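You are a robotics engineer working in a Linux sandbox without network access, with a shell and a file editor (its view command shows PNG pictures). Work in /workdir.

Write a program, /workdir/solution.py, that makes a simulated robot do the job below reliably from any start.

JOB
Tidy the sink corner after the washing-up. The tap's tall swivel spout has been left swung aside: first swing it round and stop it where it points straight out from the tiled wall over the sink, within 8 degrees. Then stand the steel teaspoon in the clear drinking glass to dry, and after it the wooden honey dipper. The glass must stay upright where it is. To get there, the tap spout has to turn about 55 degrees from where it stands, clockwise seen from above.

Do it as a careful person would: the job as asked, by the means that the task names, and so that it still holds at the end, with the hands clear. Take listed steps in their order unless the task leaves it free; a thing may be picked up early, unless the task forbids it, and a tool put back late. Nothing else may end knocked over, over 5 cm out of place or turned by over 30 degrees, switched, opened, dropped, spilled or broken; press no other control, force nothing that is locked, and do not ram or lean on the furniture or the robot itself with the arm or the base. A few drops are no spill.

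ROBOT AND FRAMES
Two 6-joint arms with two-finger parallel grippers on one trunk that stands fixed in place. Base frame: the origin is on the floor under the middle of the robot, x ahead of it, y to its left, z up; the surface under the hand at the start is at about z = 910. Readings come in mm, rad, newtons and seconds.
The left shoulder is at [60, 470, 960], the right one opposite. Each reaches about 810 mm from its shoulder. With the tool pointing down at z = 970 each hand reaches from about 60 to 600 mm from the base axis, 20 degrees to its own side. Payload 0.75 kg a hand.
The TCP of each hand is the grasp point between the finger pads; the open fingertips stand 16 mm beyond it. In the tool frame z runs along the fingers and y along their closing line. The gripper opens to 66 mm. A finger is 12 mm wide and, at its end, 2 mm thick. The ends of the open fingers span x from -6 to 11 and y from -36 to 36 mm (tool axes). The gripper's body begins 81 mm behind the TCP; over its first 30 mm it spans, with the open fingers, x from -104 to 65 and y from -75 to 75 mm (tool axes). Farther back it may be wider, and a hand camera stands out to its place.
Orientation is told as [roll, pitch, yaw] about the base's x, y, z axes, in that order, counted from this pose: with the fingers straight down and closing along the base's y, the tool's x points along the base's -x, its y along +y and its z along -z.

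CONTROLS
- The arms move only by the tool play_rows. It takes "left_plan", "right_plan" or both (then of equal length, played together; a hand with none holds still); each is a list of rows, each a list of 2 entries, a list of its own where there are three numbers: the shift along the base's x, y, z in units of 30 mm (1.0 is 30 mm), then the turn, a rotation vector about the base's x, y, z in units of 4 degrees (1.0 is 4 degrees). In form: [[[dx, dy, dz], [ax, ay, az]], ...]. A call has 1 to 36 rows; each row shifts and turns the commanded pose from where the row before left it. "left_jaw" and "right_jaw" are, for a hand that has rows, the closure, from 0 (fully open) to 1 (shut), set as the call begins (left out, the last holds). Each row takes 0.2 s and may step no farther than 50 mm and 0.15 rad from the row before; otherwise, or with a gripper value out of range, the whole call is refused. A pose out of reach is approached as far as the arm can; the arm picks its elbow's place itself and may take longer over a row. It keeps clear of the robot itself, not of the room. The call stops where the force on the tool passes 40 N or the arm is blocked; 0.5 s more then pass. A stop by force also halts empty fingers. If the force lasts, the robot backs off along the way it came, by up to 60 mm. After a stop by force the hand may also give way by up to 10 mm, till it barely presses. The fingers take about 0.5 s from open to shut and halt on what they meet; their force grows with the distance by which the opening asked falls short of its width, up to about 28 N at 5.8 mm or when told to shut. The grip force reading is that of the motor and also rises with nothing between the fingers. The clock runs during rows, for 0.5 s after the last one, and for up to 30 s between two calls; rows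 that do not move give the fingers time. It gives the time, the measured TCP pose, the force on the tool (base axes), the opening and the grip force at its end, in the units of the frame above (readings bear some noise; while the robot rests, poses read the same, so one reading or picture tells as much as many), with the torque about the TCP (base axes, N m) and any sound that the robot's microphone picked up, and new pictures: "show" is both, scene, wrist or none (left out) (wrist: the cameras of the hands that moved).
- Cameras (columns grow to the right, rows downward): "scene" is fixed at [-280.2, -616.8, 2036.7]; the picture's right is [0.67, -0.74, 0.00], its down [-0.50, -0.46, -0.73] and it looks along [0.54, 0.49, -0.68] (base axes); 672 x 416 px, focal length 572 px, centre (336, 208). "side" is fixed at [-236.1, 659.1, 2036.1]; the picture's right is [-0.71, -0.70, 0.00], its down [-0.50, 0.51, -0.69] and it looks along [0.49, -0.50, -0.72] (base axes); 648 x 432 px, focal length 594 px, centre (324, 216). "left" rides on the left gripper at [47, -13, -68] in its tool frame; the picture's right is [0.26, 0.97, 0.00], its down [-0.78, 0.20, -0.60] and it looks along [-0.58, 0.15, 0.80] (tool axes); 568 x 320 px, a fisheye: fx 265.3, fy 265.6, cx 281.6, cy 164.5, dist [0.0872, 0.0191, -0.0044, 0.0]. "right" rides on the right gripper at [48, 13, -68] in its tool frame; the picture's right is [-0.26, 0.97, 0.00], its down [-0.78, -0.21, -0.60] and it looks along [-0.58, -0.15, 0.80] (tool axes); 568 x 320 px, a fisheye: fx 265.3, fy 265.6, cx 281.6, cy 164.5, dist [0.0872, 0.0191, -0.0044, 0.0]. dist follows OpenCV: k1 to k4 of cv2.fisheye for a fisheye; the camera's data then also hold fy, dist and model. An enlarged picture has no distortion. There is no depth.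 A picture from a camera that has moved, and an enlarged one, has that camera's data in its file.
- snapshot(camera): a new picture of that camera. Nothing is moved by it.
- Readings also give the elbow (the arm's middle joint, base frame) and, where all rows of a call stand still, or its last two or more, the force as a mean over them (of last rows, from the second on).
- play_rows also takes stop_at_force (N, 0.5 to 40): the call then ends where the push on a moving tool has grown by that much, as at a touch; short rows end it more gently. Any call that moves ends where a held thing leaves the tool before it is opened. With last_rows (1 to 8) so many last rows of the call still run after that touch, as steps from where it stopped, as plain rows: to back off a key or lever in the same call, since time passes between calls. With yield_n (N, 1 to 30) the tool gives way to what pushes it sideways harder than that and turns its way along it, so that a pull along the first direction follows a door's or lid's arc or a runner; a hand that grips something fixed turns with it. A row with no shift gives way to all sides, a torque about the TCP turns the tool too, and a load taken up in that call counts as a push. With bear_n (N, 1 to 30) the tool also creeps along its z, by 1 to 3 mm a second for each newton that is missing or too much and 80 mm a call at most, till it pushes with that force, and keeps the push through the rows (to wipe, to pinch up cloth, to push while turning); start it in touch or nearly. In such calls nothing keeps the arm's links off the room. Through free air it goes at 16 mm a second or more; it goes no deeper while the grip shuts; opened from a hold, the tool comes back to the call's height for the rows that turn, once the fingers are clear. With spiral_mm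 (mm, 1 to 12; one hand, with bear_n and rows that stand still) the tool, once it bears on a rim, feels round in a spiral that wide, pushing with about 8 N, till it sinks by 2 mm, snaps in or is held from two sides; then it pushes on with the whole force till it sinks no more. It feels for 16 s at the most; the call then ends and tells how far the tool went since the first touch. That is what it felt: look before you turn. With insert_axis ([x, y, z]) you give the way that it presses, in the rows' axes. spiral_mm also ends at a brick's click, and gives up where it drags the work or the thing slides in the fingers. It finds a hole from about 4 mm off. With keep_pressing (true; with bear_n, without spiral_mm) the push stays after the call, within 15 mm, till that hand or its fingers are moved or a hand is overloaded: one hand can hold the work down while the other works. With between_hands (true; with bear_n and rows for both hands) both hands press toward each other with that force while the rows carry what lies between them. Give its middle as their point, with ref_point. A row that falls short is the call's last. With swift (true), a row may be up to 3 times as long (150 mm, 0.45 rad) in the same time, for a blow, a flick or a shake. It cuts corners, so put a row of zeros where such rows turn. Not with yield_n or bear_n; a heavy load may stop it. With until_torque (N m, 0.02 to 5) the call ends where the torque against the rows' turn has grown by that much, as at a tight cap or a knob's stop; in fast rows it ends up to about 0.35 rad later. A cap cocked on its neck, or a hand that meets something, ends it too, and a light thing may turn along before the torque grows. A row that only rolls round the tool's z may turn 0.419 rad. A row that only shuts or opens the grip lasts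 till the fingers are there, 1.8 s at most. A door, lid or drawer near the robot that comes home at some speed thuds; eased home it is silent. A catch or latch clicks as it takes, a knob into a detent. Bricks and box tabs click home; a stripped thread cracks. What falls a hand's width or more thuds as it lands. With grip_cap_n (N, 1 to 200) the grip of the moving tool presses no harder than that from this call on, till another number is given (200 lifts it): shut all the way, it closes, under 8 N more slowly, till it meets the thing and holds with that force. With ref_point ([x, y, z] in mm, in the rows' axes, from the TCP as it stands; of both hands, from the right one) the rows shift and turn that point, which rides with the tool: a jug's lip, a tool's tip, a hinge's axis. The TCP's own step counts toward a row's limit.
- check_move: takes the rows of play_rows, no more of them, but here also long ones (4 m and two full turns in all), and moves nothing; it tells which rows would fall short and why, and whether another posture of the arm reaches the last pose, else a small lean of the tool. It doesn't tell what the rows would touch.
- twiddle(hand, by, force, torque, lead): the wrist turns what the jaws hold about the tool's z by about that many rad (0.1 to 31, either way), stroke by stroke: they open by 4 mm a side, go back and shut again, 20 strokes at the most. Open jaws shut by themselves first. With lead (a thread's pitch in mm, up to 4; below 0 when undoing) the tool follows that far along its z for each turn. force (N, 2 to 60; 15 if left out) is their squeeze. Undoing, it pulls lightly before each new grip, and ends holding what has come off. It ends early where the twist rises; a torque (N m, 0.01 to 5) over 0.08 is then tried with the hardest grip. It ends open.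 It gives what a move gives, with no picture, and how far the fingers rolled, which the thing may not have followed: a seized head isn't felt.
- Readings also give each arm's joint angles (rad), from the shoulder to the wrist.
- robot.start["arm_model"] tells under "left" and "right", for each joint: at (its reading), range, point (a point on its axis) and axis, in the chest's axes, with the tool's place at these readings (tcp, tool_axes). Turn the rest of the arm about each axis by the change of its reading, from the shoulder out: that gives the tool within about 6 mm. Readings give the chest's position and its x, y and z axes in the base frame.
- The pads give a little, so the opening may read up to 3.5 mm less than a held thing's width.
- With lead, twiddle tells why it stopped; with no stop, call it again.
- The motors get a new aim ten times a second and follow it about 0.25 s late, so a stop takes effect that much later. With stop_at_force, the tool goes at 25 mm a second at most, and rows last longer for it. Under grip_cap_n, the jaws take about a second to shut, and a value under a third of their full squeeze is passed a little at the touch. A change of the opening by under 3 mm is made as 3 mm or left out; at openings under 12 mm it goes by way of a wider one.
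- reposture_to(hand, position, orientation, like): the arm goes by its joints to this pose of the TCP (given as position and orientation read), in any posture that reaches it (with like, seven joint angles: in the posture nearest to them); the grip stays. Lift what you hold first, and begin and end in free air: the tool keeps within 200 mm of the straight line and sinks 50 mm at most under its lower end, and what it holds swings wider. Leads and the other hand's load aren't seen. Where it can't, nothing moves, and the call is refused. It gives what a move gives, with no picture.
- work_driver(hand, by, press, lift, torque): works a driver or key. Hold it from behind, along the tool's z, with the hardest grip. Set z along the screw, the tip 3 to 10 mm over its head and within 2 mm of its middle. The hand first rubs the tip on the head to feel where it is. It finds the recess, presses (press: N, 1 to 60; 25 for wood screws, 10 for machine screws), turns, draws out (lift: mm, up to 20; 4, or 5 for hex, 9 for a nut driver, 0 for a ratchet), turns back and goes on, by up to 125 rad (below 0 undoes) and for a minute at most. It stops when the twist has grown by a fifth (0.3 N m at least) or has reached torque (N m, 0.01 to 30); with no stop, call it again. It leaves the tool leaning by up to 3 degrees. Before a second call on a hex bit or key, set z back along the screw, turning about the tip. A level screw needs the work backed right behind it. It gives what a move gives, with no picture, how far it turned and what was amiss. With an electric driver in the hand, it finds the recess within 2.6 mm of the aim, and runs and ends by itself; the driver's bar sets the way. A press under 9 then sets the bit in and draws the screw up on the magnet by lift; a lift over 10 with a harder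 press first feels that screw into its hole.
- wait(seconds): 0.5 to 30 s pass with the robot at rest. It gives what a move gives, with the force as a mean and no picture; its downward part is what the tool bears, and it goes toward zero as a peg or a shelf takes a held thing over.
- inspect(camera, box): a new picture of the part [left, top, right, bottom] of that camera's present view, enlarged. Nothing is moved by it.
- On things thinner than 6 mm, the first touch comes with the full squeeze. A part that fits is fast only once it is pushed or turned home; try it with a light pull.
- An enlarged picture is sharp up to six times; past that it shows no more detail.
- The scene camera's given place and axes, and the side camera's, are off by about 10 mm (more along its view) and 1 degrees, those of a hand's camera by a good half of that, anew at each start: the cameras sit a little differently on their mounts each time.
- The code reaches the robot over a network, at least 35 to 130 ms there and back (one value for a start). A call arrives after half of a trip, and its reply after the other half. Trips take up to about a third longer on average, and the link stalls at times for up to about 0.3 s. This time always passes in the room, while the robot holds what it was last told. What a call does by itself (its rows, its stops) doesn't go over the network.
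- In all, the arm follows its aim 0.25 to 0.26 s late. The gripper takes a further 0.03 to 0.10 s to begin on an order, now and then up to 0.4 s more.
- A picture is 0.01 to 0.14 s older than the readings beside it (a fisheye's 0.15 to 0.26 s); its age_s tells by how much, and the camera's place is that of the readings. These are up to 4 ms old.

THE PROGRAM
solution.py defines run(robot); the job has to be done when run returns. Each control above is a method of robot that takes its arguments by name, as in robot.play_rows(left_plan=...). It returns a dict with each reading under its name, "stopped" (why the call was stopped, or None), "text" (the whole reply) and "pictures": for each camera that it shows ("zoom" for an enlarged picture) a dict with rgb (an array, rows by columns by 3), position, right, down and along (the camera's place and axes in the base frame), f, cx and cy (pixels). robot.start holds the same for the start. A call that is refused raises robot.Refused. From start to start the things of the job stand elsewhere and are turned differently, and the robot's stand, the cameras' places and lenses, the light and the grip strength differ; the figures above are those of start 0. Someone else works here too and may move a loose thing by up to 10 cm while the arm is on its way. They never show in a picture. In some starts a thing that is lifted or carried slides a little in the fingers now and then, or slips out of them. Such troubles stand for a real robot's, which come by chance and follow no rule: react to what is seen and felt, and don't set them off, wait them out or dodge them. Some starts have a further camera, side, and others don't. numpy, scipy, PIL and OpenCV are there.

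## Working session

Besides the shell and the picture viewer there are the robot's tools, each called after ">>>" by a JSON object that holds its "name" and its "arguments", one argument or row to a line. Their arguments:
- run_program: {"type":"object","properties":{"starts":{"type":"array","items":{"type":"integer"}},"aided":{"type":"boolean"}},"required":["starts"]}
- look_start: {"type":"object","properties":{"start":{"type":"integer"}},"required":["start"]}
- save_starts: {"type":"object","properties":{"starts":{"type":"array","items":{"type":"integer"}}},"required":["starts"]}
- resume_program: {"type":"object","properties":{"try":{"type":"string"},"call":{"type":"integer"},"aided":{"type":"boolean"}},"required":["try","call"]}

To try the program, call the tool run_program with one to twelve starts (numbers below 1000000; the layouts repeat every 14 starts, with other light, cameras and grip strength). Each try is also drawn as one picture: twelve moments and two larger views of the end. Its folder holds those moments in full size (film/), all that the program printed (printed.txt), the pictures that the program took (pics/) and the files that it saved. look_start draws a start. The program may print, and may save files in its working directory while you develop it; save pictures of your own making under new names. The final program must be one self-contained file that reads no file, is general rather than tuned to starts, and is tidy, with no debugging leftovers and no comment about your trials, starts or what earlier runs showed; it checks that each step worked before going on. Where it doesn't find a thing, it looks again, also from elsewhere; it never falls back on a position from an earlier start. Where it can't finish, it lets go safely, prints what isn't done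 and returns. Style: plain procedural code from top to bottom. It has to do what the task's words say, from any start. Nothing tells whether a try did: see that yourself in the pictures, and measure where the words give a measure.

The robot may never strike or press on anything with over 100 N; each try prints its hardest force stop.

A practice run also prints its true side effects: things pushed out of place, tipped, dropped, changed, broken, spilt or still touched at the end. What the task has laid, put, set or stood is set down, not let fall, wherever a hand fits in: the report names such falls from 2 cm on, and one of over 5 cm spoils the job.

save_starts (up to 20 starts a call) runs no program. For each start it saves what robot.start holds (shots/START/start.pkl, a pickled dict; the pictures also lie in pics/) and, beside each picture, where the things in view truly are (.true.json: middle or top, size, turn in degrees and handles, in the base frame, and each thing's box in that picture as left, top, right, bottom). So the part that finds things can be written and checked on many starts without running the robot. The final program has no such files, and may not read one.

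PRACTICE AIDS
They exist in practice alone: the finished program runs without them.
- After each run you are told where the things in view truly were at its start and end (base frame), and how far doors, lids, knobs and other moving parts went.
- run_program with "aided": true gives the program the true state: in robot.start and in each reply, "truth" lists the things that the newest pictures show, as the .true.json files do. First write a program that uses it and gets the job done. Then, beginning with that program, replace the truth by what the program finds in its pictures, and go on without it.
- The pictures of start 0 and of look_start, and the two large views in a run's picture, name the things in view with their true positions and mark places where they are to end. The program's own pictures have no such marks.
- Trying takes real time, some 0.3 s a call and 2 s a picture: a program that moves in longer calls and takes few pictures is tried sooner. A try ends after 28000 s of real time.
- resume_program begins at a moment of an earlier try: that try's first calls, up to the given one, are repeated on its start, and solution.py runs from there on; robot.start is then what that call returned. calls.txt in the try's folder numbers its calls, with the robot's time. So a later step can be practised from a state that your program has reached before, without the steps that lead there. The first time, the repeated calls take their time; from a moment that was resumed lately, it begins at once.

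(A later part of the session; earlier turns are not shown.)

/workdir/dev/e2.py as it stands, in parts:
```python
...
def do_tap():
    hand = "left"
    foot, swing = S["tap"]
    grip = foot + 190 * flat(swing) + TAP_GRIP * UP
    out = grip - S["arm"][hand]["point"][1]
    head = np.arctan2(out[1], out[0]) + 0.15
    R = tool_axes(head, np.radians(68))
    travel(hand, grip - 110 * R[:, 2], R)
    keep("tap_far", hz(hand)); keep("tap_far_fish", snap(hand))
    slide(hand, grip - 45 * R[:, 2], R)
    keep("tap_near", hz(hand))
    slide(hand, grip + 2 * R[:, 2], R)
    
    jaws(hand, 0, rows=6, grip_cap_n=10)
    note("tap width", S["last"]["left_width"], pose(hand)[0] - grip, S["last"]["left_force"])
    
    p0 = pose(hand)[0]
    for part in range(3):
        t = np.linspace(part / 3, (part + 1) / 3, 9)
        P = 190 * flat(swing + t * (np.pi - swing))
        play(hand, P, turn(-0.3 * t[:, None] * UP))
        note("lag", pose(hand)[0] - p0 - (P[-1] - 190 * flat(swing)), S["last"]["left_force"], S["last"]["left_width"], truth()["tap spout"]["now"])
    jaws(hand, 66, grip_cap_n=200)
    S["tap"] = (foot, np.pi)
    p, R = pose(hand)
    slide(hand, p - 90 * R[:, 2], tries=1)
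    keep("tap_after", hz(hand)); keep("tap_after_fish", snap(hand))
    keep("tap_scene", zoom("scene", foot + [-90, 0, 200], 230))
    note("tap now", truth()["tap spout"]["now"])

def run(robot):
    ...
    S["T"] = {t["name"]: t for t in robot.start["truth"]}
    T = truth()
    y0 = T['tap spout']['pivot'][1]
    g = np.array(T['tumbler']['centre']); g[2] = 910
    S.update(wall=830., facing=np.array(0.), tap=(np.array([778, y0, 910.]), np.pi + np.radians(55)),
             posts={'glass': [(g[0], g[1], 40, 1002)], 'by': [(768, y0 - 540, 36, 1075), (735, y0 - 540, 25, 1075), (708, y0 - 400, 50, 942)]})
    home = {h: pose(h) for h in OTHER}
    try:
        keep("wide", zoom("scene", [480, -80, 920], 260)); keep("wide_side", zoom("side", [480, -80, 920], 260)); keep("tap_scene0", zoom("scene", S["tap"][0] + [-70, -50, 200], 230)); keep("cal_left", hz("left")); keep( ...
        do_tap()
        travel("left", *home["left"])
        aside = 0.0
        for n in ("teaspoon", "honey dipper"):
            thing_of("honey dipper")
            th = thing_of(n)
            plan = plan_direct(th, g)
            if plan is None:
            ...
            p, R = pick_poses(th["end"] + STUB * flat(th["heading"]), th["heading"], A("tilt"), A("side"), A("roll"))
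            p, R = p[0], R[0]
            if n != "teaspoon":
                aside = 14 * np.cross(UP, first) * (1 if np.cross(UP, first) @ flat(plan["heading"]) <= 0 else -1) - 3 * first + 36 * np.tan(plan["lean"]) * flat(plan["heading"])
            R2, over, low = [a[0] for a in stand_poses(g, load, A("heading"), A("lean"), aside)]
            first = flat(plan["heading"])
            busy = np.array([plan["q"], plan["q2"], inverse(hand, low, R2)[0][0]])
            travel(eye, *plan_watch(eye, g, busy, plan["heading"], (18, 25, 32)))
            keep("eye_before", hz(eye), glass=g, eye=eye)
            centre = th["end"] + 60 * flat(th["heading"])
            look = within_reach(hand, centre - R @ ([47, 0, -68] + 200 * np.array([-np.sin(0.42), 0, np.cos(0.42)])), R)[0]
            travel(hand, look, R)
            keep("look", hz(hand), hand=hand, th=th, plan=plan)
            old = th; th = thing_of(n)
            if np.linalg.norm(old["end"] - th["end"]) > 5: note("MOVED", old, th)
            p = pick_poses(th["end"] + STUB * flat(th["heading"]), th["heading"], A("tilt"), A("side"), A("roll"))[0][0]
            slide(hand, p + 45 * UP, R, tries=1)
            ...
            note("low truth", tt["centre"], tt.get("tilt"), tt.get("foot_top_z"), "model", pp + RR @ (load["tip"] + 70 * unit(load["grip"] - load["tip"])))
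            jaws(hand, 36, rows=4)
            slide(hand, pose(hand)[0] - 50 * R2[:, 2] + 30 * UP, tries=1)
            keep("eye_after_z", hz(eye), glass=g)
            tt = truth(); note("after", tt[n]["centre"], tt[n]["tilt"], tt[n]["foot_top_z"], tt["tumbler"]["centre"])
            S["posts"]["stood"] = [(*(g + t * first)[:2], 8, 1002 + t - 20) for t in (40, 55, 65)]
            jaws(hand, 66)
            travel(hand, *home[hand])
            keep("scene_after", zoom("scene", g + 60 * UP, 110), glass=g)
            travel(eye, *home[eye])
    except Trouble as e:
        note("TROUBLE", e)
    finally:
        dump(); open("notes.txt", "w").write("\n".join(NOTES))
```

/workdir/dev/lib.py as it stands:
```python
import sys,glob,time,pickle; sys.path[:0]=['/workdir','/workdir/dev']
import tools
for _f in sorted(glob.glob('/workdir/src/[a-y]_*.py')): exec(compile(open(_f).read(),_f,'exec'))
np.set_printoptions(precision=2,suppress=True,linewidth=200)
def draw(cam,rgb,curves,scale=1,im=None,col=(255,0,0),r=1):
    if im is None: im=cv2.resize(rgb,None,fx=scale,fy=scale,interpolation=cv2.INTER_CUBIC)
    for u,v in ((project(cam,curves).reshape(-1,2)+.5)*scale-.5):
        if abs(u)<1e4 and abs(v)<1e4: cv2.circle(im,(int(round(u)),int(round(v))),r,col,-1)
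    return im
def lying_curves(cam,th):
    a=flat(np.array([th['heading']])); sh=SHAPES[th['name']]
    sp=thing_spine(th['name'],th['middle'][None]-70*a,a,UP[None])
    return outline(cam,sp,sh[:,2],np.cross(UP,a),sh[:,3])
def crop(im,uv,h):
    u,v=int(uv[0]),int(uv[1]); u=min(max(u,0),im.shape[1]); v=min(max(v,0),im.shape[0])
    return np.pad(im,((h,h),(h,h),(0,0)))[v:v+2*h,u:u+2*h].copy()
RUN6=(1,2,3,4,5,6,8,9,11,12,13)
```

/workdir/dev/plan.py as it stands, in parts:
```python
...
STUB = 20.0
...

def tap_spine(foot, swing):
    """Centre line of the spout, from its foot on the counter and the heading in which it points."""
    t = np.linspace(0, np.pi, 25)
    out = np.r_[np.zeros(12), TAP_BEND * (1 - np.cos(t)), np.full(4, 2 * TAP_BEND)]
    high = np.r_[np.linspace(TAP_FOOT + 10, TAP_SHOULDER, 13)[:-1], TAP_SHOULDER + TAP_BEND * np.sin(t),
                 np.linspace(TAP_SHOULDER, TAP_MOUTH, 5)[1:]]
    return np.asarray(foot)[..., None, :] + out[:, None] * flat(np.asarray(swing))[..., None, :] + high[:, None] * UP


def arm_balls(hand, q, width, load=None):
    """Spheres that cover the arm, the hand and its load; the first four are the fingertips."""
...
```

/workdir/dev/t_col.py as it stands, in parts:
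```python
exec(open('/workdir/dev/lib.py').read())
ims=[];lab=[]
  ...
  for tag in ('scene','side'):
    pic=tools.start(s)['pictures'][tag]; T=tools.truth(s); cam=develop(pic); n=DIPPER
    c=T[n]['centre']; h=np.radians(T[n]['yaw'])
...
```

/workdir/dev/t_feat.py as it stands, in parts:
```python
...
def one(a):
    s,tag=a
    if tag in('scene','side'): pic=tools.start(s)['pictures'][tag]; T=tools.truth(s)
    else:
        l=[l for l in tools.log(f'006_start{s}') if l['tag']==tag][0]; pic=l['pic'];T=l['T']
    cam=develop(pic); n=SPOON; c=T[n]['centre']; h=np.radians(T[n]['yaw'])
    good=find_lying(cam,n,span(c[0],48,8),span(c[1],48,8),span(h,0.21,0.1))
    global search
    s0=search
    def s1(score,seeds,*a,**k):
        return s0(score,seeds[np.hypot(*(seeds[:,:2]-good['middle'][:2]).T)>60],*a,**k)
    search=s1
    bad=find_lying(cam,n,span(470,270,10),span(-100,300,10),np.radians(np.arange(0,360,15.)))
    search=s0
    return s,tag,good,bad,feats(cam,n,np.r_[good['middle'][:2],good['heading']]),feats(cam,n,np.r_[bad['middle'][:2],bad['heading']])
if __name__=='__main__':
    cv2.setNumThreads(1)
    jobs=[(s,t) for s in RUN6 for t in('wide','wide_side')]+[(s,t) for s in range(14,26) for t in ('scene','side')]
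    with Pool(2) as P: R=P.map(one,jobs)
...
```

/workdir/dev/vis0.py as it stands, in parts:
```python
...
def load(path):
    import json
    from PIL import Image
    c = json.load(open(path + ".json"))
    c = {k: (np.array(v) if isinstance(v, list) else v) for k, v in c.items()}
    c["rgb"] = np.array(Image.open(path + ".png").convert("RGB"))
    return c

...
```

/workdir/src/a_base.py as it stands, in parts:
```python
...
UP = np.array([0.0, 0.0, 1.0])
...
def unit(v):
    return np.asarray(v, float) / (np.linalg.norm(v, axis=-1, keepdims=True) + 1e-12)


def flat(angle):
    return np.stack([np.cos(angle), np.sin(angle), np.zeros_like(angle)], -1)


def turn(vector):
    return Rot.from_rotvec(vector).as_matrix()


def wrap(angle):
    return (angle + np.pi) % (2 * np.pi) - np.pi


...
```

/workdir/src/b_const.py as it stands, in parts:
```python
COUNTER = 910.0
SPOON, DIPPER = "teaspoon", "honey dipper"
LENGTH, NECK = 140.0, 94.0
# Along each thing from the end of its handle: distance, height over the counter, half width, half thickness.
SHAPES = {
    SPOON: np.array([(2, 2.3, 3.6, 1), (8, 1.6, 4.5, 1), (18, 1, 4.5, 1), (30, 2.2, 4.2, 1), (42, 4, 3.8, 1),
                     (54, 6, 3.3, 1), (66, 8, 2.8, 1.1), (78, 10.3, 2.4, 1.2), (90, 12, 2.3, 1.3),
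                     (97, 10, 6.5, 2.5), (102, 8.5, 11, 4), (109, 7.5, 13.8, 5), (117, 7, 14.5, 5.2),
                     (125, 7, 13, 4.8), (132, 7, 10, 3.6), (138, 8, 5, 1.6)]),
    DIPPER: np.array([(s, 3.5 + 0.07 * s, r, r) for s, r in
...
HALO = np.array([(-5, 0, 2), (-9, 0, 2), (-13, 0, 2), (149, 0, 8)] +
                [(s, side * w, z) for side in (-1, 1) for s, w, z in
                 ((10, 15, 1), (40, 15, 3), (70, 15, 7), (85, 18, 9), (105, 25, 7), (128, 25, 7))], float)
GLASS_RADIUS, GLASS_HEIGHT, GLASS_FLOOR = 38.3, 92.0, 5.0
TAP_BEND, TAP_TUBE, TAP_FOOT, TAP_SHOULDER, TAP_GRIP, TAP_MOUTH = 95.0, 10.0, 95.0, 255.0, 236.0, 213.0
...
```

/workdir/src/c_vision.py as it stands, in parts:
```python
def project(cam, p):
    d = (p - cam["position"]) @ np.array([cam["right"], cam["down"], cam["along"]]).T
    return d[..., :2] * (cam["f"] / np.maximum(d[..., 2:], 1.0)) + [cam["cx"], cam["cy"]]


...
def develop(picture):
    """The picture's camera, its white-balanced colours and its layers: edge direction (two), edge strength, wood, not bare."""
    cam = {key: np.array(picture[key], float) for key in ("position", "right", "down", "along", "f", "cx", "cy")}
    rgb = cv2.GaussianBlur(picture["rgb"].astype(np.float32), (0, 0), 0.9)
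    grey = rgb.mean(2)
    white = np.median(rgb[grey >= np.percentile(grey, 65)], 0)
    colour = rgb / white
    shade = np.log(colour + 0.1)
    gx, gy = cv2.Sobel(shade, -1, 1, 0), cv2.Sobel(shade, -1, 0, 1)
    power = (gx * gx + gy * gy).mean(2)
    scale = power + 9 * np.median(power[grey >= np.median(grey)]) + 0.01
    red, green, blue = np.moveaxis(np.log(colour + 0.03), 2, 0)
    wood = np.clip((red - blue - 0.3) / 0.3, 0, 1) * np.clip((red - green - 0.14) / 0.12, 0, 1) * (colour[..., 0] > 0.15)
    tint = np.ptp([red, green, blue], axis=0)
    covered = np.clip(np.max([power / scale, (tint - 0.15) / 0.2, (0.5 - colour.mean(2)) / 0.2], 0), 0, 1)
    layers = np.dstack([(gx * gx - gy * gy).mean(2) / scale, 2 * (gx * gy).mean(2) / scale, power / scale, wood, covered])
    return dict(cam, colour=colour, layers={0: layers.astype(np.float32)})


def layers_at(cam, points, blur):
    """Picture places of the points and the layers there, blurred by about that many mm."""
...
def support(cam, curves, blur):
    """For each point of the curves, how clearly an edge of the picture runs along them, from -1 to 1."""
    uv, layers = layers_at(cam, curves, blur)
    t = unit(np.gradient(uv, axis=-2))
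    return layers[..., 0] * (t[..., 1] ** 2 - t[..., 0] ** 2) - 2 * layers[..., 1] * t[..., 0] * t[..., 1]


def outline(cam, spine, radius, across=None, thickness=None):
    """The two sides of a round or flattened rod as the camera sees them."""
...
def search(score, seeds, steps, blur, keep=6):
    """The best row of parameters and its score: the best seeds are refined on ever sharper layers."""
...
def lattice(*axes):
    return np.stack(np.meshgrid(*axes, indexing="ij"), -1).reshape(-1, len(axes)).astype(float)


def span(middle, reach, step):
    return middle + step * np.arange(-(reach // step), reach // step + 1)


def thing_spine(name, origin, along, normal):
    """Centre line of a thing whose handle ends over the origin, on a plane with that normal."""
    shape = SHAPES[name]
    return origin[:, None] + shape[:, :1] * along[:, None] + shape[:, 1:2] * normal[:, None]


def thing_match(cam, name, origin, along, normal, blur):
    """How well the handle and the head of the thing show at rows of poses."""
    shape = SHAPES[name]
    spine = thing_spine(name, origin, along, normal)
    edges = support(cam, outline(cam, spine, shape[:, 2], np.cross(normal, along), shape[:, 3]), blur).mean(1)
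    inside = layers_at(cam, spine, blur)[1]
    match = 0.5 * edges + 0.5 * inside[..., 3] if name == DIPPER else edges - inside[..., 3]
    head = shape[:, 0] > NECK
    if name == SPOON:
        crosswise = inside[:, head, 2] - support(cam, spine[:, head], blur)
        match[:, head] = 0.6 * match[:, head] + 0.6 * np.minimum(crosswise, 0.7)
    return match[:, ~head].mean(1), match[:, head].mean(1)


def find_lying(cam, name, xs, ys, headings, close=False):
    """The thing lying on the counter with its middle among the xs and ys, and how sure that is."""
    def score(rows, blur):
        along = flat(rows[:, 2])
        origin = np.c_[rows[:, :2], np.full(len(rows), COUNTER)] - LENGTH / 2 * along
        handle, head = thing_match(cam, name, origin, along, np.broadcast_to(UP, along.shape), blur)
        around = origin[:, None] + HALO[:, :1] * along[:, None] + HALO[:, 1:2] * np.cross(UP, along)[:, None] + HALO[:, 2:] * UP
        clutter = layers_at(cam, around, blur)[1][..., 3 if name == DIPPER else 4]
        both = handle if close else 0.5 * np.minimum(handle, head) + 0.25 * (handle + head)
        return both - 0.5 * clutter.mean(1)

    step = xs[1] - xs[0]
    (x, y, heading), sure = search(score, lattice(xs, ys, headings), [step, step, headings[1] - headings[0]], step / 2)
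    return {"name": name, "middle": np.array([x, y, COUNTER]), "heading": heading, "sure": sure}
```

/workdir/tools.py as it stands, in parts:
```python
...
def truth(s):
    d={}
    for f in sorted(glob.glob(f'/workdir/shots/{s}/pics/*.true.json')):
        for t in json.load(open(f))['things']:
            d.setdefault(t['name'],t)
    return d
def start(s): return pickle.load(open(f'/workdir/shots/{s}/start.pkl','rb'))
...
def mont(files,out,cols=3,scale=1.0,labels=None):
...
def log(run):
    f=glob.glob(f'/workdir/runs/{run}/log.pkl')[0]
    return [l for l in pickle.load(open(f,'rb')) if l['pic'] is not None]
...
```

View /workdir/pics/m.png

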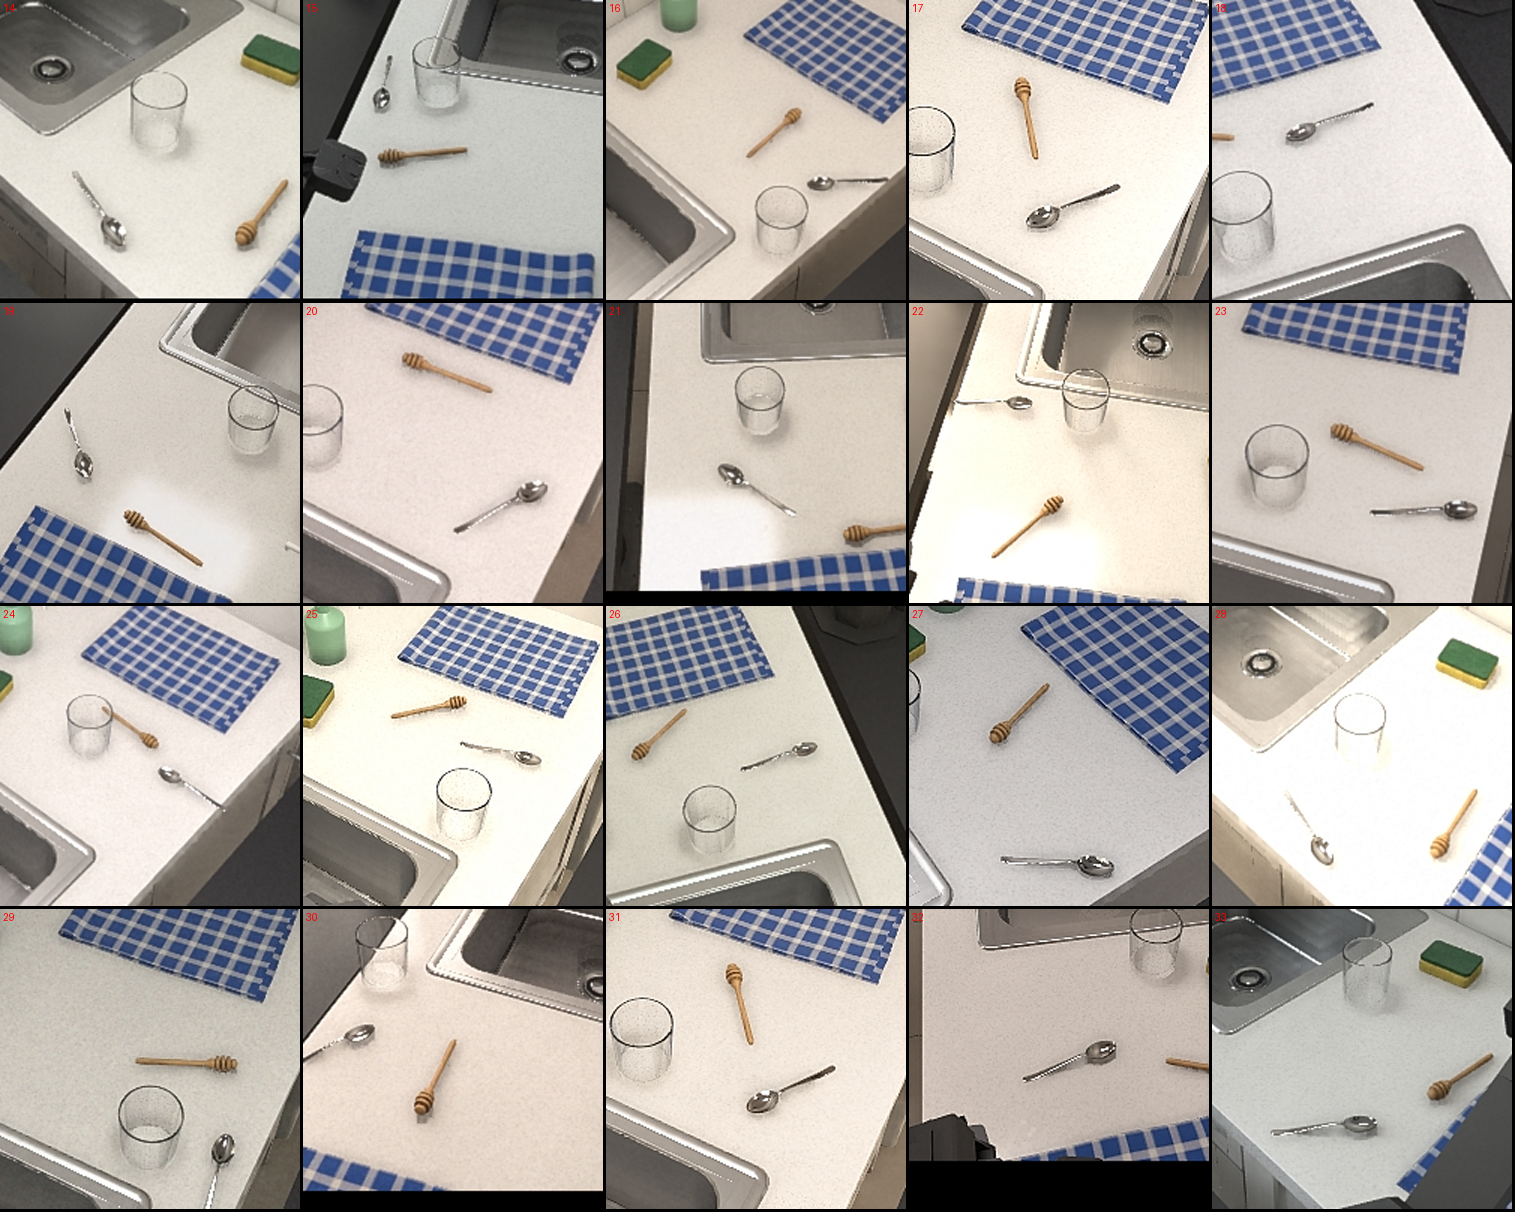

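```bash
cd /workdir && python - <<'E'
s=open('src/c_vision.py').read()
s=s.replace("np.clip((red - blue - 0.3) / 0.3, 0, 1) * np.clip((red - green - 0.14) / 0.12, 0, 1)","np.clip((red - blue - 0.17) / 0.2, 0, 1) * np.clip((red - green - 0.06) / 0.08, 0, 1)")
open('src/c_vision.py','w').write(s)
E
cat > dev/t_hand.py <<'E'
exec(open('/workdir/dev/lib.py').read())
ims=[];lab=[]
for s in RUN6:
  for l in tools.log(f'006_start{s}'):
    if l['tag'] not in('look','hover'): continue
    n=l['th']['name']; cam=develop(l['pic']); T=l['T'][n]; c=T['centre']; h=np.radians(T['yaw']); t0=time.time()
    if l['tag']=='look': th=find_lying(cam,n,span(c[0]+13,100,6),span(c[1]-11,100,6),np.radians(np.arange(0,360,10.)))
    else: th=find_lying(cam,n,span(c[0],15,3),span(c[1],15,3),span(h,0.13,0.06),close=True)
    e=th['middle']-c; e=np.array([e@flat(h),e@flat(h+np.pi/2)])
    print(s,l['tag'],n[:5],e,round(np.degrees(wrap(th['heading']-h)),1),round(th['sure'],2),round(time.time()-t0,1))
    ims.append(draw(cam,l['pic']['rgb'],lying_curves(cam,th),r=3)); lab.append(f"{s} {th['sure']:.2f}")
tools.mont(ims,'pics/m.png',8,0.35,lab)
E
python dev/t_hand.py
```

```text
1 look teasp [-2.21  3.91] 1.0 0.59 0.8
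1 hover teasp [-2.2  5.3] 0.9 0.6 0.1
1 look honey [-8.52  9.93] 0.1 0.82 0.6
1 hover honey [-9.45  4.79] 1.2 0.86 0.1
2 look teasp [8.24 3.42] 2.5 0.5 0.6
2 hover teasp [-5.03  2.69] 2.2 0.4 0.1
3 look teasp [-3.12 -7.6 ] -2.2 0.46 0.6
3 hover teasp [-12.2   -0.29] 0.0 0.44 0.1
3 look honey [3.58 0.43] -2.7 0.76 0.5
3 hover honey [ 3.65 -1.14] -1.8 0.74 0.1
4 look teasp [4.74 0.75] 0.9 0.59 0.6
4 hover teasp [-1.45 -4.23] 0.0 0.51 0.1
4 look honey [-3.37 -1.64] 1.4 0.86 0.7
4 hover honey [-1.5  -4.07] 0.8 0.92 0.1
5 look teasp [-23.56  -3.97] -1.2 0.5 0.7
5 hover teasp [-3.87 -7.28] -3.5 0.4 0.1
5 look honey [-7.58 -0.57] 1.1 0.77 0.6
5 hover honey [-0.19  1.49] 0.9 0.89 0.1
6 look teasp [20.08 -1.15] 0.7 0.49 0.6
6 hover teasp [ 8.09 -0.78] 0.9 0.76 0.1
6 look honey [-3.85 -6.55] -3.3 0.84 0.6
6 hover honey [-4.46 -4.3 ] -3.7 0.92 0.1
8 look teasp [5.08 7.23] 2.8 0.52 0.7
8 hover teasp [2.67 5.84] 1.0 0.55 0.1
9 look teasp [-6.46 -8.48] 3.0 0.53 0.7
9 hover teasp [-13.4   -6.88] 3.0 0.55 0.1
11 look teasp [-8.19  2.41] 3.2 0.49 0.6
11 hover teasp [-3.3   3.15] 3.4 0.67 0.1
11 look honey [-7.63  3.61] 2.1 0.76 0.6
12 look teasp [-8.62 -5.48] 7.0 0.54 0.7
12 hover teasp [-7.62 -2.06] 8.9 0.52 0.1
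13 look teasp [11.13  3.74] -0.9 0.59 0.6
13 hover teasp [-13.93   2.85] 1.4 0.52 0.1
13 look honey [ 8.05 -1.77] -1.5 0.82 0.6
13 hover honey [ 5.04 -3.53] -3.1 0.76 0.1
```

View /workdir/pics/m.png

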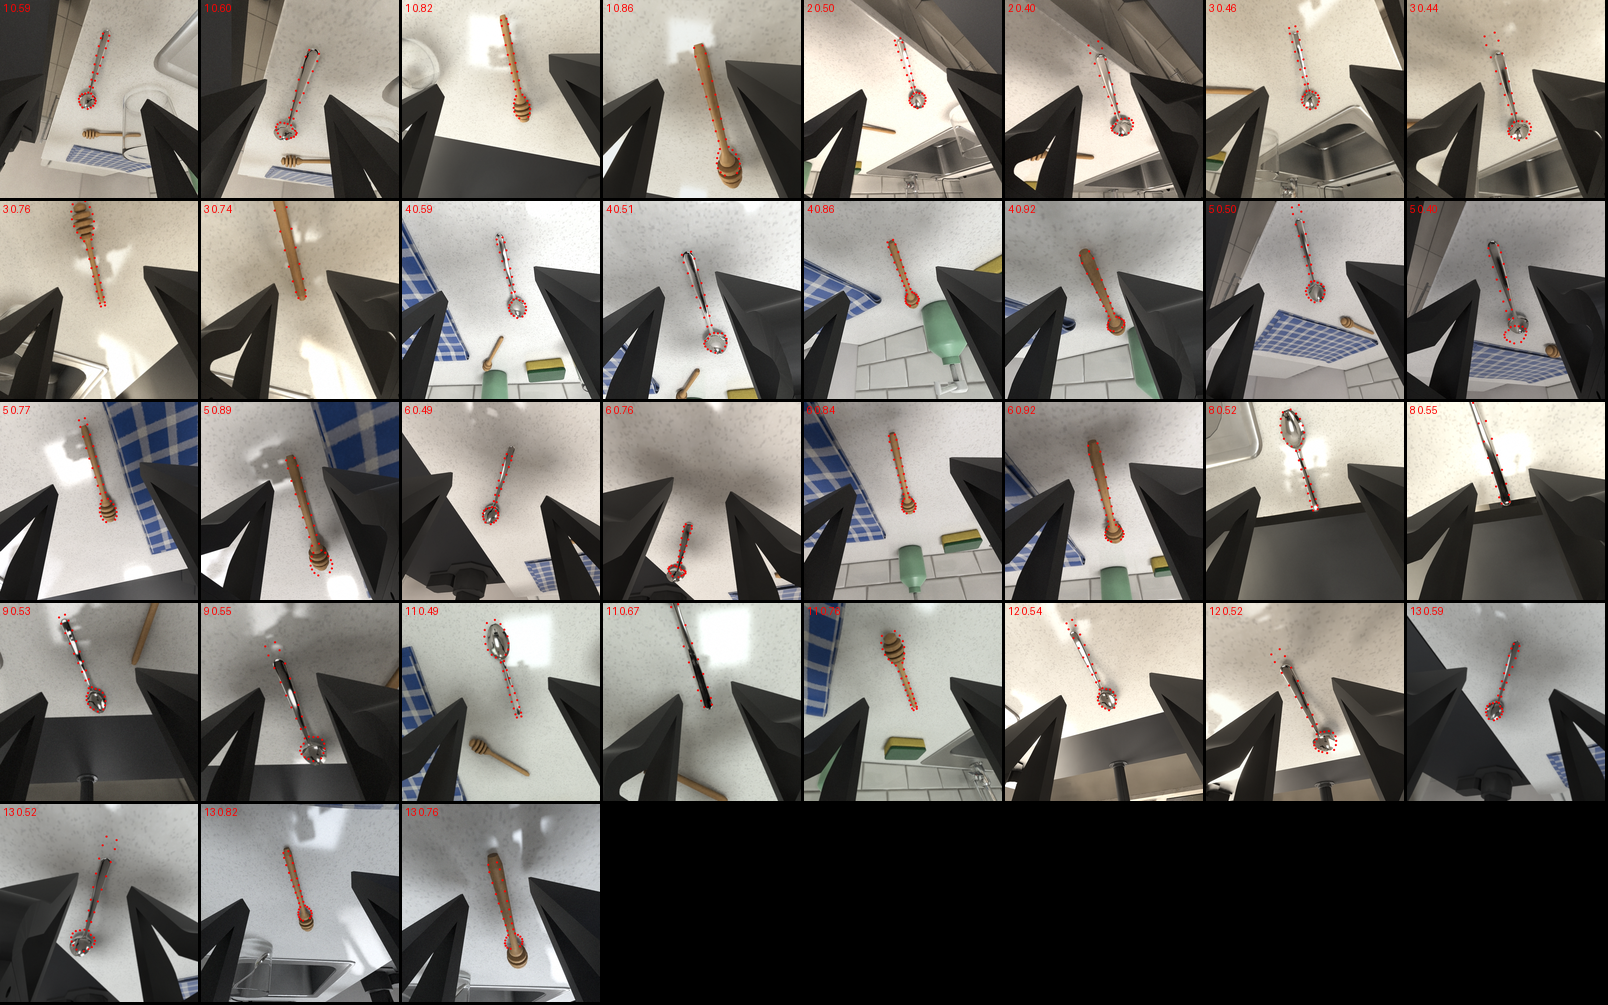

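```bash
cd /workdir && python - <<'E'
s=open('src/c_vision.py').read()
a=s.index('def thing_match')
s=s[:a]+'''def thing_match(cam, name, origin, along, normal, blur):
    """How well the handle and the head of the thing show at rows of poses."""
    shape = SHAPES[name]
    spine, across = thing_spine(name, origin, along, normal), unit(np.cross(normal, along))
    edges = support(cam, outline(cam, spine, shape[:, 2], across, shape[:, 3]), blur).mean(1)
    inside = layers_at(cam, spine, blur)[1]
    match = 0.5 * edges + 0.5 * inside[..., 3] if name == DIPPER else edges - inside[..., 3]
    head = shape[:, 0] > NECK
    if name == SPOON:
        crosswise = inside[:, head, 2] - support(cam, spine[:, head], blur)
        match[:, head] = 0.6 * match[:, head] + 0.6 * np.minimum(crosswise, 0.7)
    return match[:, ~head].mean(1), match[:, head].mean(1)


def find_lying(cam, name, xs, ys, headings, close=False):
    """The thing lying on the counter with its grip point among the xs and ys; close up, only its handle counts."""
    def score(rows, blur):
        ahead = flat(rows[:, 2])
        along, across = ahead * rows[:, 3:], np.cross(UP, ahead)
        origin = np.c_[rows[:, :2], np.full(len(rows), COUNTER)] - STUB[name] * along
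        handle, head = thing_match(cam, name, origin, along, np.broadcast_to(UP, along.shape), blur)
        halo, cap = [origin[:, None] + m[:, :1] * along[:, None] + m[:, 1:2] * across[:, None] + m[:, 2:] * UP for m in (HALO, CAP)]
        clutter = layers_at(cam, halo, blur)[1][..., 3 if name == DIPPER else 4].mean(1)
        both = handle if close else 0.5 * np.minimum(handle, head) + 0.25 * (handle + head)
        return 0.85 * both + 0.15 * support(cam, cap, blur).mean(1) - 0.5 * clutter - (rows[:, 3] - 1) ** 2

    step = xs[1] - xs[0]
    steps = [step, step, headings[1] - headings[0], 0.06]
    (x, y, heading, _), sure = search(score, lattice(xs, ys, headings, [1]), steps, step / 2)
    return {"name": name, "point": np.array([x, y, COUNTER]), "heading": heading, "sure": sure}


def glass_match(cam, rim, axis, blur):
    """How well the glass shows with the middle of its rim and its axis at these rows."""
    toward = unit(np.cross(axis, np.cross(cam["position"] - rim, axis)))
    side = np.cross(axis, toward)
    angle = np.linspace(0, 2 * np.pi, 32, endpoint=False)[:, None]
    ring = np.cos(angle) * toward[:, None] + np.sin(angle) * side[:, None]
    depth = np.linspace(12, 80, 5)
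    walls = outline(cam, rim[:, None] - depth[:, None] * axis[:, None], GLASS_RADIUS - GLASS_TAPER * depth)
    return (0.7 * support(cam, rim[:, None] + GLASS_RADIUS * ring, blur).mean(1)
            + 0.3 * support(cam, walls, blur).mean((1, 2)))


def find_glass(cam, xs, ys):
    """The foot of the upright glass among the xs and ys, and how sure that is."""
    def score(rows, blur):
        rim = np.c_[rows, np.full(len(rows), COUNTER + GLASS_HEIGHT)]
        return glass_match(cam, rim, np.broadcast_to(UP, rim.shape), blur)

    step = xs[1] - xs[0]
    row, sure = search(score, lattice(xs, ys), [step, step], step / 2)
    return np.r_[row, COUNTER], sure


def aligned(cam, glass, reach):
    """The camera, shifted and turned so that it sees the glass where that is believed to stand, and how sure that is."""
    rim = glass + GLASS_HEIGHT * UP
    sight = unit(rim - cam["position"])
    side = unit(np.cross(UP, sight))
    frame = np.array([side, np.cross(sight, side), sight])
    far = np.linalg.norm(rim - cam["position"]) > 800

    def score(rows, blur):
        axis = unit(UP + np.c_[rows[:, 3:], np.zeros(len(rows))])
        doubt = (rows[:, 2] / 200) ** 2 + (rows[:, 3:] ** 2).sum(1) * (20 if far else 1)
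        return glass_match(cam, rim + rows[:, :3] @ frame, axis, blur) - doubt

    seeds = lattice(span(0, reach, 4), span(0, reach, 4), [0] if far else span(0, 40, 20), [0], [0])
    row, sure = search(score, seeds, [4, 4, 12, 0.05, 0.05], 3, keep=4)
    seen, upright = rim + row[:3] @ frame, turn(np.cross(unit(UP + np.r_[row[3:], 0]), UP))
    moved = {key: upright @ cam[key] for key in ("right", "down", "along")}
    return dict(cam, position=rim + upright @ (cam["position"] - seen), **moved), seen - rim, sure


def tap_match(cam, foot, swing, blur):
    """How well the spout shows at rows of feet and headings."""
    return support(cam, outline(cam, tap_spine(foot, swing), TAP_TUBE), blur).mean((1, 2))
'''
open('src/c_vision.py','w').write(s)
s=open('src/b_const.py').read()
s=s.replace("LENGTH, NECK = 140.0, 94.0\n","LENGTH, NECK = 140.0, 94.0\nSTUB = {SPOON: 42.0, DIPPER: 30.0}\n")
s=s.replace("GLASS_RADIUS, GLASS_HEIGHT, GLASS_FLOOR = 38.3, 92.0, 5.0","CAP = np.array([(1.2, -2.5, 3), (0.2, -1, 3), (0.2, 1, 3), (1.2, 2.5, 3)])\nGLASS_RADIUS, GLASS_HEIGHT, GLASS_FLOOR, GLASS_TAPER = 38.3, 92.0, 5.0, 0.05")
s+='''

def tap_spine(foot, swing):
    """Centre line of the spout, from its foot on the counter and the heading in which it points."""
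    t = np.linspace(0, np.pi, 21)
    out = np.r_[np.zeros(9), TAP_BEND * (1 - np.cos(t)), np.full(4, 2 * TAP_BEND)]
    high = np.r_[np.linspace(TAP_FOOT + 10, TAP_SHOULDER, 10)[:-1], TAP_SHOULDER + TAP_BEND * np.sin(t),
                 np.linspace(TAP_SHOULDER, TAP_MOUTH, 5)[1:]]
    return np.asarray(foot)[..., None, :] + out[:, None] * flat(np.asarray(swing))[..., None, :] + high[:, None] * UP
'''
open('src/b_const.py','w').write(s)
s=open('dev/lib.py').read()
s=s.replace("th['middle'][None]-70*a","th['point'][None]-STUB[th['name']]*a")
open('dev/lib.py','w').write(s)
E
cat > dev/t_hand.py <<'E'
exec(open('/workdir/dev/lib.py').read())
ims=[];lab=[];out=''
for s in RUN6:
  for l in tools.log(f'006_start{s}'):
    if l['tag'] not in('look','hover'): continue
    n=l['th']['name']; cam=develop(l['pic']); T=l['T'][n]; h=np.radians(T['yaw']); c=np.array(T['centre'])-(70-STUB[n])*flat(h); t0=time.time()
    if l['tag']=='look': th=find_lying(cam,n,span(c[0]+13,100,6),span(c[1]-11,100,6),np.radians(np.arange(0,360,10.)))
    else: th=find_lying(cam,n,span(c[0],15,3),span(c[1],15,3),span(h,0.13,0.06),close=True)
    e=th['point']-c; e=np.array([e@flat(h),e@flat(h+np.pi/2)])
    out+=('\n%d %s'%(s,n[:5]) if l['tag']=='look' else ' |')+' %s %.1f %.2f'%(e.round(1),np.degrees(wrap(th['heading']-h)),th['sure'])
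    ims.append(draw(cam,l['pic']['rgb'],lying_curves(cam,th),r=3)); lab.append(f"{s} {th['sure']:.2f}")
print(out)
tools.mont([i for i,l in zip(ims,lab)],'pics/m.png',9,0.3,lab)
E
python dev/t_hand.py
cat > dev/t_gshape.py <<'E'
exec(open('/workdir/dev/lib.py').read())
ims=[]
for s in (1,3,4,5,11,12,13):
  for l in tools.log(f'006_start{s}'):
    if l['tag']!='scene_after': continue
    cam=develop(l['pic']); g=np.array(l['T']['tumbler']['centre']); g[2]=910
    def score(rows,blur):
        ang=np.linspace(0,2*np.pi,40,endpoint=False); rim=np.c_[rows[:,:2],np.full(len(rows),1002)]
        ring=rim[:,None]+rows[:,2,None,None]*flat(ang)
        depth=np.linspace(12,80,6)
        walls=outline(cam,rim[:,None]-depth[:,None]*UP,rows[:,3,None]-rows[:,4,None]*depth)
        return support(cam,ring,blur).mean(1)+0.5*support(cam,walls,blur).mean((1,2))
    row,v=search(score,lattice(span(g[0],40,3),span(g[1],40,3),[38],[38.5],[0.05]),[3,3,1,1,0.03],2)
    print(s,row-np.r_[g[:2],0,0,0],round(v,2)); break
E
python dev/t_gshape.py
```

```text
1 teasp [-3.   3.3] 1.0 0.57 | [-3.3  4.8] 0.9 0.59
1 honey [-10.4  10.4] -0.2 0.81 | [-10.8   4.2] 0.7 0.80
2 teasp [9.1 3.4] 1.8 0.53 | [5.3 2.5] 1.3 0.42
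3 teasp [-0.  -6.4] -1.5 0.50 | [ 0.3 -0.5] -0.2 0.45
3 honey [8.1 2.4] -2.9 0.79 | [-0.9  0.3] -2.1 0.82
4 teasp [2.  0.2] 1.0 0.58 | [-1.6 -4.3] 0.3 0.52
4 honey [-2.5 -2.8] 1.4 0.85 | [-5.7 -4.6] 0.8 0.90
5 teasp [-15.1  -4. ] -1.2 0.51 | [-10.3  -4.6] -1.5 0.45
5 honey [-2.4 -0.8] 1.7 0.79 | [-1.2  1. ] 0.6 0.83
6 teasp [ 8.2 -1.4] 0.8 0.49 | [ 2.  -1.4] 0.2 0.77
6 honey [-6.3 -3.6] -3.3 0.85 | [-8.5 -1.6] -3.4 0.90
8 teasp [4.8 5.9] 2.8 0.54 | [-2.3  5.2] 2.2 0.61
9 teasp [-3.4 -9.7] 3.0 0.58 | [-4.9 -7.9] 3.0 0.55
11 teasp [-5.  -0.8] 3.3 0.54 | [-7.   1.2] 3.5 0.69
11 honey [-4.6  1.5] 2.3 0.82
12 teasp [-1.5 -9.5] 8.2 0.52 | [-2.  -5.8] 8.4 0.56
13 teasp [10.   3.9] 0.2 0.56 | [-2.8  2.9] 1.0 0.56
13 honey [ 8.1 -0. ] -3.4 0.81 | [-1.2 -0.3] -4.6 0.71
1 [20.85  8.76 38.17 38.93  0.07] 1.26
3 [ 2.04  6.96 39.   39.63  0.05] 1.27
4 [-13.86  10.5   40.47  41.05   0.05] 0.61
5 [ -9.   -14.94  39.65  40.33   0.05] 1.28
11 [-14.34  -9.    39.6   39.82   0.06] 1.22
13 [-7.05  6.45 37.1  39.63  0.05] 1.23
```

```bash
cd /workdir && sed -i 's/GLASS_RADIUS, GLASS_HEIGHT, GLASS_FLOOR, GLASS_TAPER = .*/GLASS_RADIUS, GLASS_HEIGHT, GLASS_FLOOR, GLASS_TAPER = 39.2, 92.0, 5.0, 0.045/' src/b_const.py && python - <<'E'
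s=open('src/c_vision.py').read()
a=s.index('def tap_match')
s=s[:a]+'''def find_facing(cam):
    """The heading toward the wall, from the straight edges of the counter and the sink."""
    offsets, lengths = np.meshgrid(span(0, 330, 3), span(0, 300, 25), indexing="ij")

    def score(rows, blur):
        total = 0
        for heading in (rows[:, 0], rows[:, 0] + np.pi / 2):
            lines = (np.array([520, 50, COUNTER]) + lengths[..., None] * flat(heading)[:, None, None]
                     + offsets[..., None] * flat(heading + np.pi / 2)[:, None, None])
            total = total + (np.maximum(support(cam, lines, blur).mean(2), 0) ** 3).sum(1)
        return total

    return search(score, lattice(span(0, 0.5, 0.015)), [0.015], 3, keep=2)[0][0]


def tap_match(cam, foot, swing, blur):
    """How well the part of the spout that is in the picture shows, at rows of feet and headings."""
    curves = outline(cam, tap_spine(foot, swing), TAP_TUBE)
    uv = project(cam, curves)
    in_view = ((uv > 0) & (uv < cam["colour"].shape[1::-1])).all(-1).sum((1, 2))
    return support(cam, curves, blur).sum((1, 2)) / np.maximum(0.7 * in_view + 0.3 * curves[0, ..., 0].size, 30)


def find_tap(cam, xs, ys, swings):
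    """The spout's foot among the xs and ys, its heading, and how sure that is."""
    def score(rows, blur):
        return tap_match(cam, np.c_[rows[:, :2], np.full(len(rows), COUNTER)], rows[:, 2], blur)

    step = xs[1] - xs[0]
    row, sure = search(score, lattice(xs, ys, swings), [step, step, 0.06], step / 2)
    return np.r_[row[:2], COUNTER], row[2], sure


def find_mouth(cams, mouth, swing, reach):
    """The point at which to grip the spout, from pictures of a hand near it, and how sure that is."""
    def score(rows, blur):
        heading = swing + rows[:, 3]
        foot = mouth + rows[:, :3] - 2 * TAP_BEND * flat(heading) - TAP_GRIP * UP
        lip = foot + 2 * TAP_BEND * flat(heading) + TAP_MOUTH * UP
        total = -(rows[:, 3] / 0.7) ** 2 - (rows[:, :3] ** 2).sum(1) / (6 * reach) ** 2
        for cam in cams:
            end = lip[:, None] + np.array([-6, 0, 6])[:, None] * unit(np.cross(UP, lip - cam["position"]))[:, None]
            total = total + (tap_match(cam, foot, heading, blur) + 0.1 * support(cam, end, blur + 1).mean(1)) / len(cams)
        return total

    step = reach / 9
    row, sure = search(score, lattice(*[span(0, reach, step)] * 3, [0]), [step, step, step, 0.04], step / 2)
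    return mouth + row[:3], sure


def find_held(cams, load, p, R):
    """The true place of the grip, the direction of the held thing and its length beyond the grip, and how sure each camera is."""
    name = load["name"]
    depth = np.linspace(2, 42, 6)[:, None]
    fingers = np.array([np.hstack([sx * (5.3 + 0.29 * depth), sy * (5.5 + 0.16 * depth), 16 - depth])
                        for sx in (-1, 1) for sy in (-1, 1)]) @ R.T

    def placed(rows):
        spin = turn(rows[:, 4:5] * R[:, 1] + rows[:, 5:6] * (R @ load["normal"]))
        return p + rows[:, :3] + R @ load["grip"], spin @ (R @ load["along"]), spin @ (R @ load["normal"])

    def matches(rows, blur):
        grip, along, normal = placed(rows)
        origin = grip - rows[:, 3:4] * along - np.interp(rows[:, 3], *SHAPES[name][:, :2].T)[:, None] * normal
        values = []
        for cam in cams:
            handle, head = thing_match(cam, name, origin, along, normal, blur)
            edges = support(cam, (p + rows[:, :3])[:, None, None] + fingers, blur).mean(2).reshape(-1, 2, 2).max(2).mean(1)
            values.append(0.3 * handle + 0.45 * head + 0.25 * edges)
        return np.array(values)

    def score(rows, blur):
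        doubt = (((rows - [0, 0, 0, load["stub"], 0, 0]) / [220, 220, 130, 90, 1.5, 0.6]) ** 2).sum(1)
        return matches(rows, blur).sum(0) - doubt

    seeds = lattice(span(0, 42, 6), span(0, 42, 6), span(0, 24, 6), [load["stub"]], span(0, 0.36, 0.12), [0])
    row = search(score, seeds, [6, 6, 6, 6, 0.08, 0.04], 3.5, keep=4)[0]
    grip, along, normal = [a[0] for a in placed(row[None])]
    return {"grip": grip, "along": along, "normal": normal, "stub": row[3], "sure": matches(row[None], 0.5)[:, 0]}
'''
open('src/c_vision.py','w').write(s)
E
cat > dev/t_scene.py <<'E'
exec(open('/workdir/dev/lib.py').read())
from multiprocessing import Pool
def one(a):
    s,tag=a
    if tag in('scene','side'): pic=tools.start(s)['pictures'][tag]; T=tools.truth(s)
    else:
        l=[l for l in tools.log(f'006_start{s}') if l['tag']==tag][0]; pic=l['pic'];T=l['T']
    cam=develop(pic); t0=time.time()
    g,gs=find_glass(cam,span(470,280,4),span(-80,330,4)); t1=time.time()
    f=find_facing(cam); t2=time.time()
    foot,sw,ts=find_tap(cam,span(720,200,10),span(300,400,10),[np.pi+np.radians(55)]) if tag in('scene','side') else (np.zeros(3),0,0)
    return s,tag,(g-T['tumbler']['centre'])[:2],gs,np.degrees(f),(foot-T['tap spout']['pivot'])[:2],np.degrees(sw)-235,ts,(t1-t0,t2-t1,time.time()-t2)
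if __name__=='__main__':
    cv2.setNumThreads(1)
    jobs=[(s,t) for s in RUN6 for t in('wide','wide_side')]+[(s,t) for s in range(34) for t in ('scene','side')]
    with Pool(2) as P: R=P.map(one,jobs)
    pc=lambda x:np.percentile(x,[0,5,50,95,100])
    for grp in (('wide','wide_side'),('scene','side')):
        r=[x for x in R if x[1] in grp]
        print(grp,'glass err',pc([np.linalg.norm(x[2]) for x in r]),'sure',pc([x[3] for x in r]),'facing',pc([x[4] for x in r]),np.mean([x[8] for x in r],0))
    print('tap err',pc([np.linalg.norm(x[5]) for x in r]),'swing',pc([x[6] for x in r]),'sure',pc([x[7] for x in r]))
    for x in R:
        if np.linalg.norm(x[2])>45 or abs(x[4])>2.5 or (x[7] and (np.linalg.norm(x[5])>50 or abs(x[6])>5)): print(x[:2],x[2],round(x[3],2),round(x[4],1),x[5],round(x[6],1),round(x[7],2))
E
time python dev/t_scene.py
```

```text
('wide', 'wide_side') glass err [ 2.56  5.32 10.24 22.09 24.6 ] sure [0.67 0.74 0.81 0.85 0.86] facing [-1.15 -0.87 -0.01  0.72  1.01] [0.25 0.29 0.  ]
('scene', 'side') glass err [  1.48   4.96  12.22 277.13 466.16] sure [0.44 0.48 0.73 0.81 0.83] facing [-1.23 -0.88 -0.01  0.72  2.58] [0.18 0.21 0.09]
tap err [ 0.2   2.67 13.34 42.74 51.79] swing [-9.14 -2.87 -0.58  0.95  3.92] sure [0.46 0.54 0.67 0.76 0.77]
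(3, 'scene') [ 224.4 -186.6] 0.58 0.1 [2.7 8.5] -1.5 0.67
(4, 'scene') [ 165.84 -186.8 ] 0.57 2.6 [-15.5  16.5] -0.2 0.7
(7, 'side') [2.16 5.4 ] 0.67 0.5 [-4.   8.4] -6.5 0.56
(10, 'scene') [30.64 22.56] 0.64 -0.9 [ 16.  -10.1] -9.1 0.59
(11, 'side') [ 406.08 -228.92] 0.6 -0.7 [ 0.7 -2.2] 0.4 0.6
(15, 'scene') [ 353.4  -125.16] 0.46 0.8 [-3.   1.5] 0.3 0.68
(24, 'scene') [36.88 35.52] 0.65 0.4 [28.7 31. ] 0.3 0.7
(30, 'scene') [ 421.6  -169.16] 0.44 -0.3 [-23.2 -44.9] 1.1 0.63
(32, 'scene') [ 3.08 43.32] 0.59 -0.3 [12.  49.7] -0.2 0.59
(33, 'scene') [-22.32  -5.92] 0.5 0.0 [-43.5 -28.1] -2.6 0.6
real	0m27.244s
user	0m48.312s
sys	0m3.722s
```

```bash
cd /workdir && cat > dev/t_tap3.py <<'E'
exec(open('/workdir/dev/lib.py').read())
ims=[];lab=[]
for s in RUN6:
    L={l['tag']:l for l in tools.log(f'006_start{s}')}
    T=L['tap_scene0']['T']; piv=np.array(T['tap spout']['pivot']); now=L['eye_before']['T']['tap spout']['now']
    c0=develop(L['tap_scene0']['pic']); c1=develop(L['tap_scene']['pic'])
    f0,s0,v0=find_tap(c0,span(piv[0],70,5),span(piv[1],70,5),[np.radians(235)])
    f1,s1,v1=find_tap(c1,span(f0[0],10,5),span(f0[1],10,5),span(np.pi,1.1,0.06))
    s2,v2=search(lambda r,b:tap_match(c1,np.tile(f0,(len(r),1)),r[:,0],b),lattice(span(np.pi,1.2,0.03)),[0.03],2)
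    true=np.array([778,piv[1],910])+190*flat(np.radians(235))+TAP_GRIP*UP
    est=f0+190*flat(s0)+TAP_GRIP*UP
    cf=develop(L['tap_far']['pic']); cn=develop(L['tap_near']['pic'])
    t0=time.time()
    m1,w1=find_mouth([cf],est,s0,54); m2,w2=find_mouth([cn],m1,s0,18); m3,w3=find_mouth([cf,cn],m1,s0,18)
    print(s,'sw0 %.1f (%.2f) end free %.1f fixed %.1f (%.2f) true %.1f'%(np.degrees(s0)-235,v0,np.degrees(s1)-180,np.degrees(s2[0])-180,v2,now),(est-true).round(),(m1-true).round(),round(w1,2),(m2-true).round(),round(w2,2),(m3-true).round(),round(time.time()-t0,1))
    for c,m,t in((cf,m1,'tap_far'),(cn,m2,'tap_near')):
        ims.append(draw(c,L[t]['pic']['rgb'],outline(c,tap_spine(m-190*flat(s0)-TAP_GRIP*UP,s0),10),r=3)); lab.append(s)
tools.mont(ims,'pics/m.png',6,0.42,lab)
E
python dev/t_tap3.py
```

```text
1 sw0 -1.4 (0.65) end free -1.2 fixed -0.8 (0.52) true -1.5 [14.  9.  0.] [13.  7.  1.] 0.51 [11.  5.  7.] 0.39 [6. 7. 4.] 1.3
2 sw0 -0.1 (0.69) end free -1.7 fixed -2.2 (0.61) true -2.2 [-1. -9.  0.] [22.  2. -3.] 0.51 [18.  4.  0.] 0.43 [ 5.  4. -9.] 1.3
3 sw0 -2.1 (0.70) end free -2.9 fixed -2.7 (0.50) true -1.5 [-3. 12.  0.] [-5.  4. -8.] 0.54 [10.  3. -3.] 0.42 [ 9.  3. -4.] 1.2
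4 sw0 1.4 (0.71) end free 2.1 fixed 2.1 (0.58) true 1.6 [-13.  16.   0.] [-6.  9. -6.] 0.55 [-0.  8. -8.] 0.45 [ 6.  9. -3.] 1.2
5 sw0 -1.2 (0.65) end free -0.2 fixed -0.3 (0.50) true 2.8 [ -4. -11.   0.] [  8.  13. -10.] 0.47 [ 3. 14. -9.] 0.48 [ 4. 14. -9.] 1.2
6 sw0 0.1 (0.73) end free 2.7 fixed 0.4 (0.55) true 0.9 [ 7. -1.  0.] [17. -0.  9.] 0.56 [13.  5. 11.] 0.47 [14.  4. 10.] 1.2
8 sw0 0.1 (0.66) end free 3.2 fixed 2.8 (0.55) true 3.4 [  5. -19.   0.] [-17.  -0.   4.] 0.47 [-13.   3.   1.] 0.42 [ 3. -4. 12.] 1.2
9 sw0 -1.1 (0.72) end free -59.7 fixed -4.0 (0.53) true -3.6 [ -8. -12.   0.] [20. -1.  4.] 0.49 [23. -2.  6.] 0.42 [19. -1.  4.] 1.2
11 sw0 -0.9 (0.57) end free -1.7 fixed -1.7 (0.55) true 1.1 [-22. -16.   0.] [  0. -10.  -4.] 0.5 [ -6.  -7. -10.] 0.44 [  5. -11.  -3.] 1.2
12 sw0 -1.5 (0.73) end free -5.1 fixed -4.7 (0.48) true -3.3 [-13.  -8.   0.] [ 7. -1. -1.] 0.56 [ 6. -2. -4.] 0.42 [19. -3.  3.] 1.2
13 sw0 -1.1 (0.75) end free -3.4 fixed 0.9 (0.54) true 1.3 [-14.   4.   0.] [-7.  5. -7.] 0.6 [  0.  10. -10.] 0.41 [-7.  5. -7.] 1.2
```

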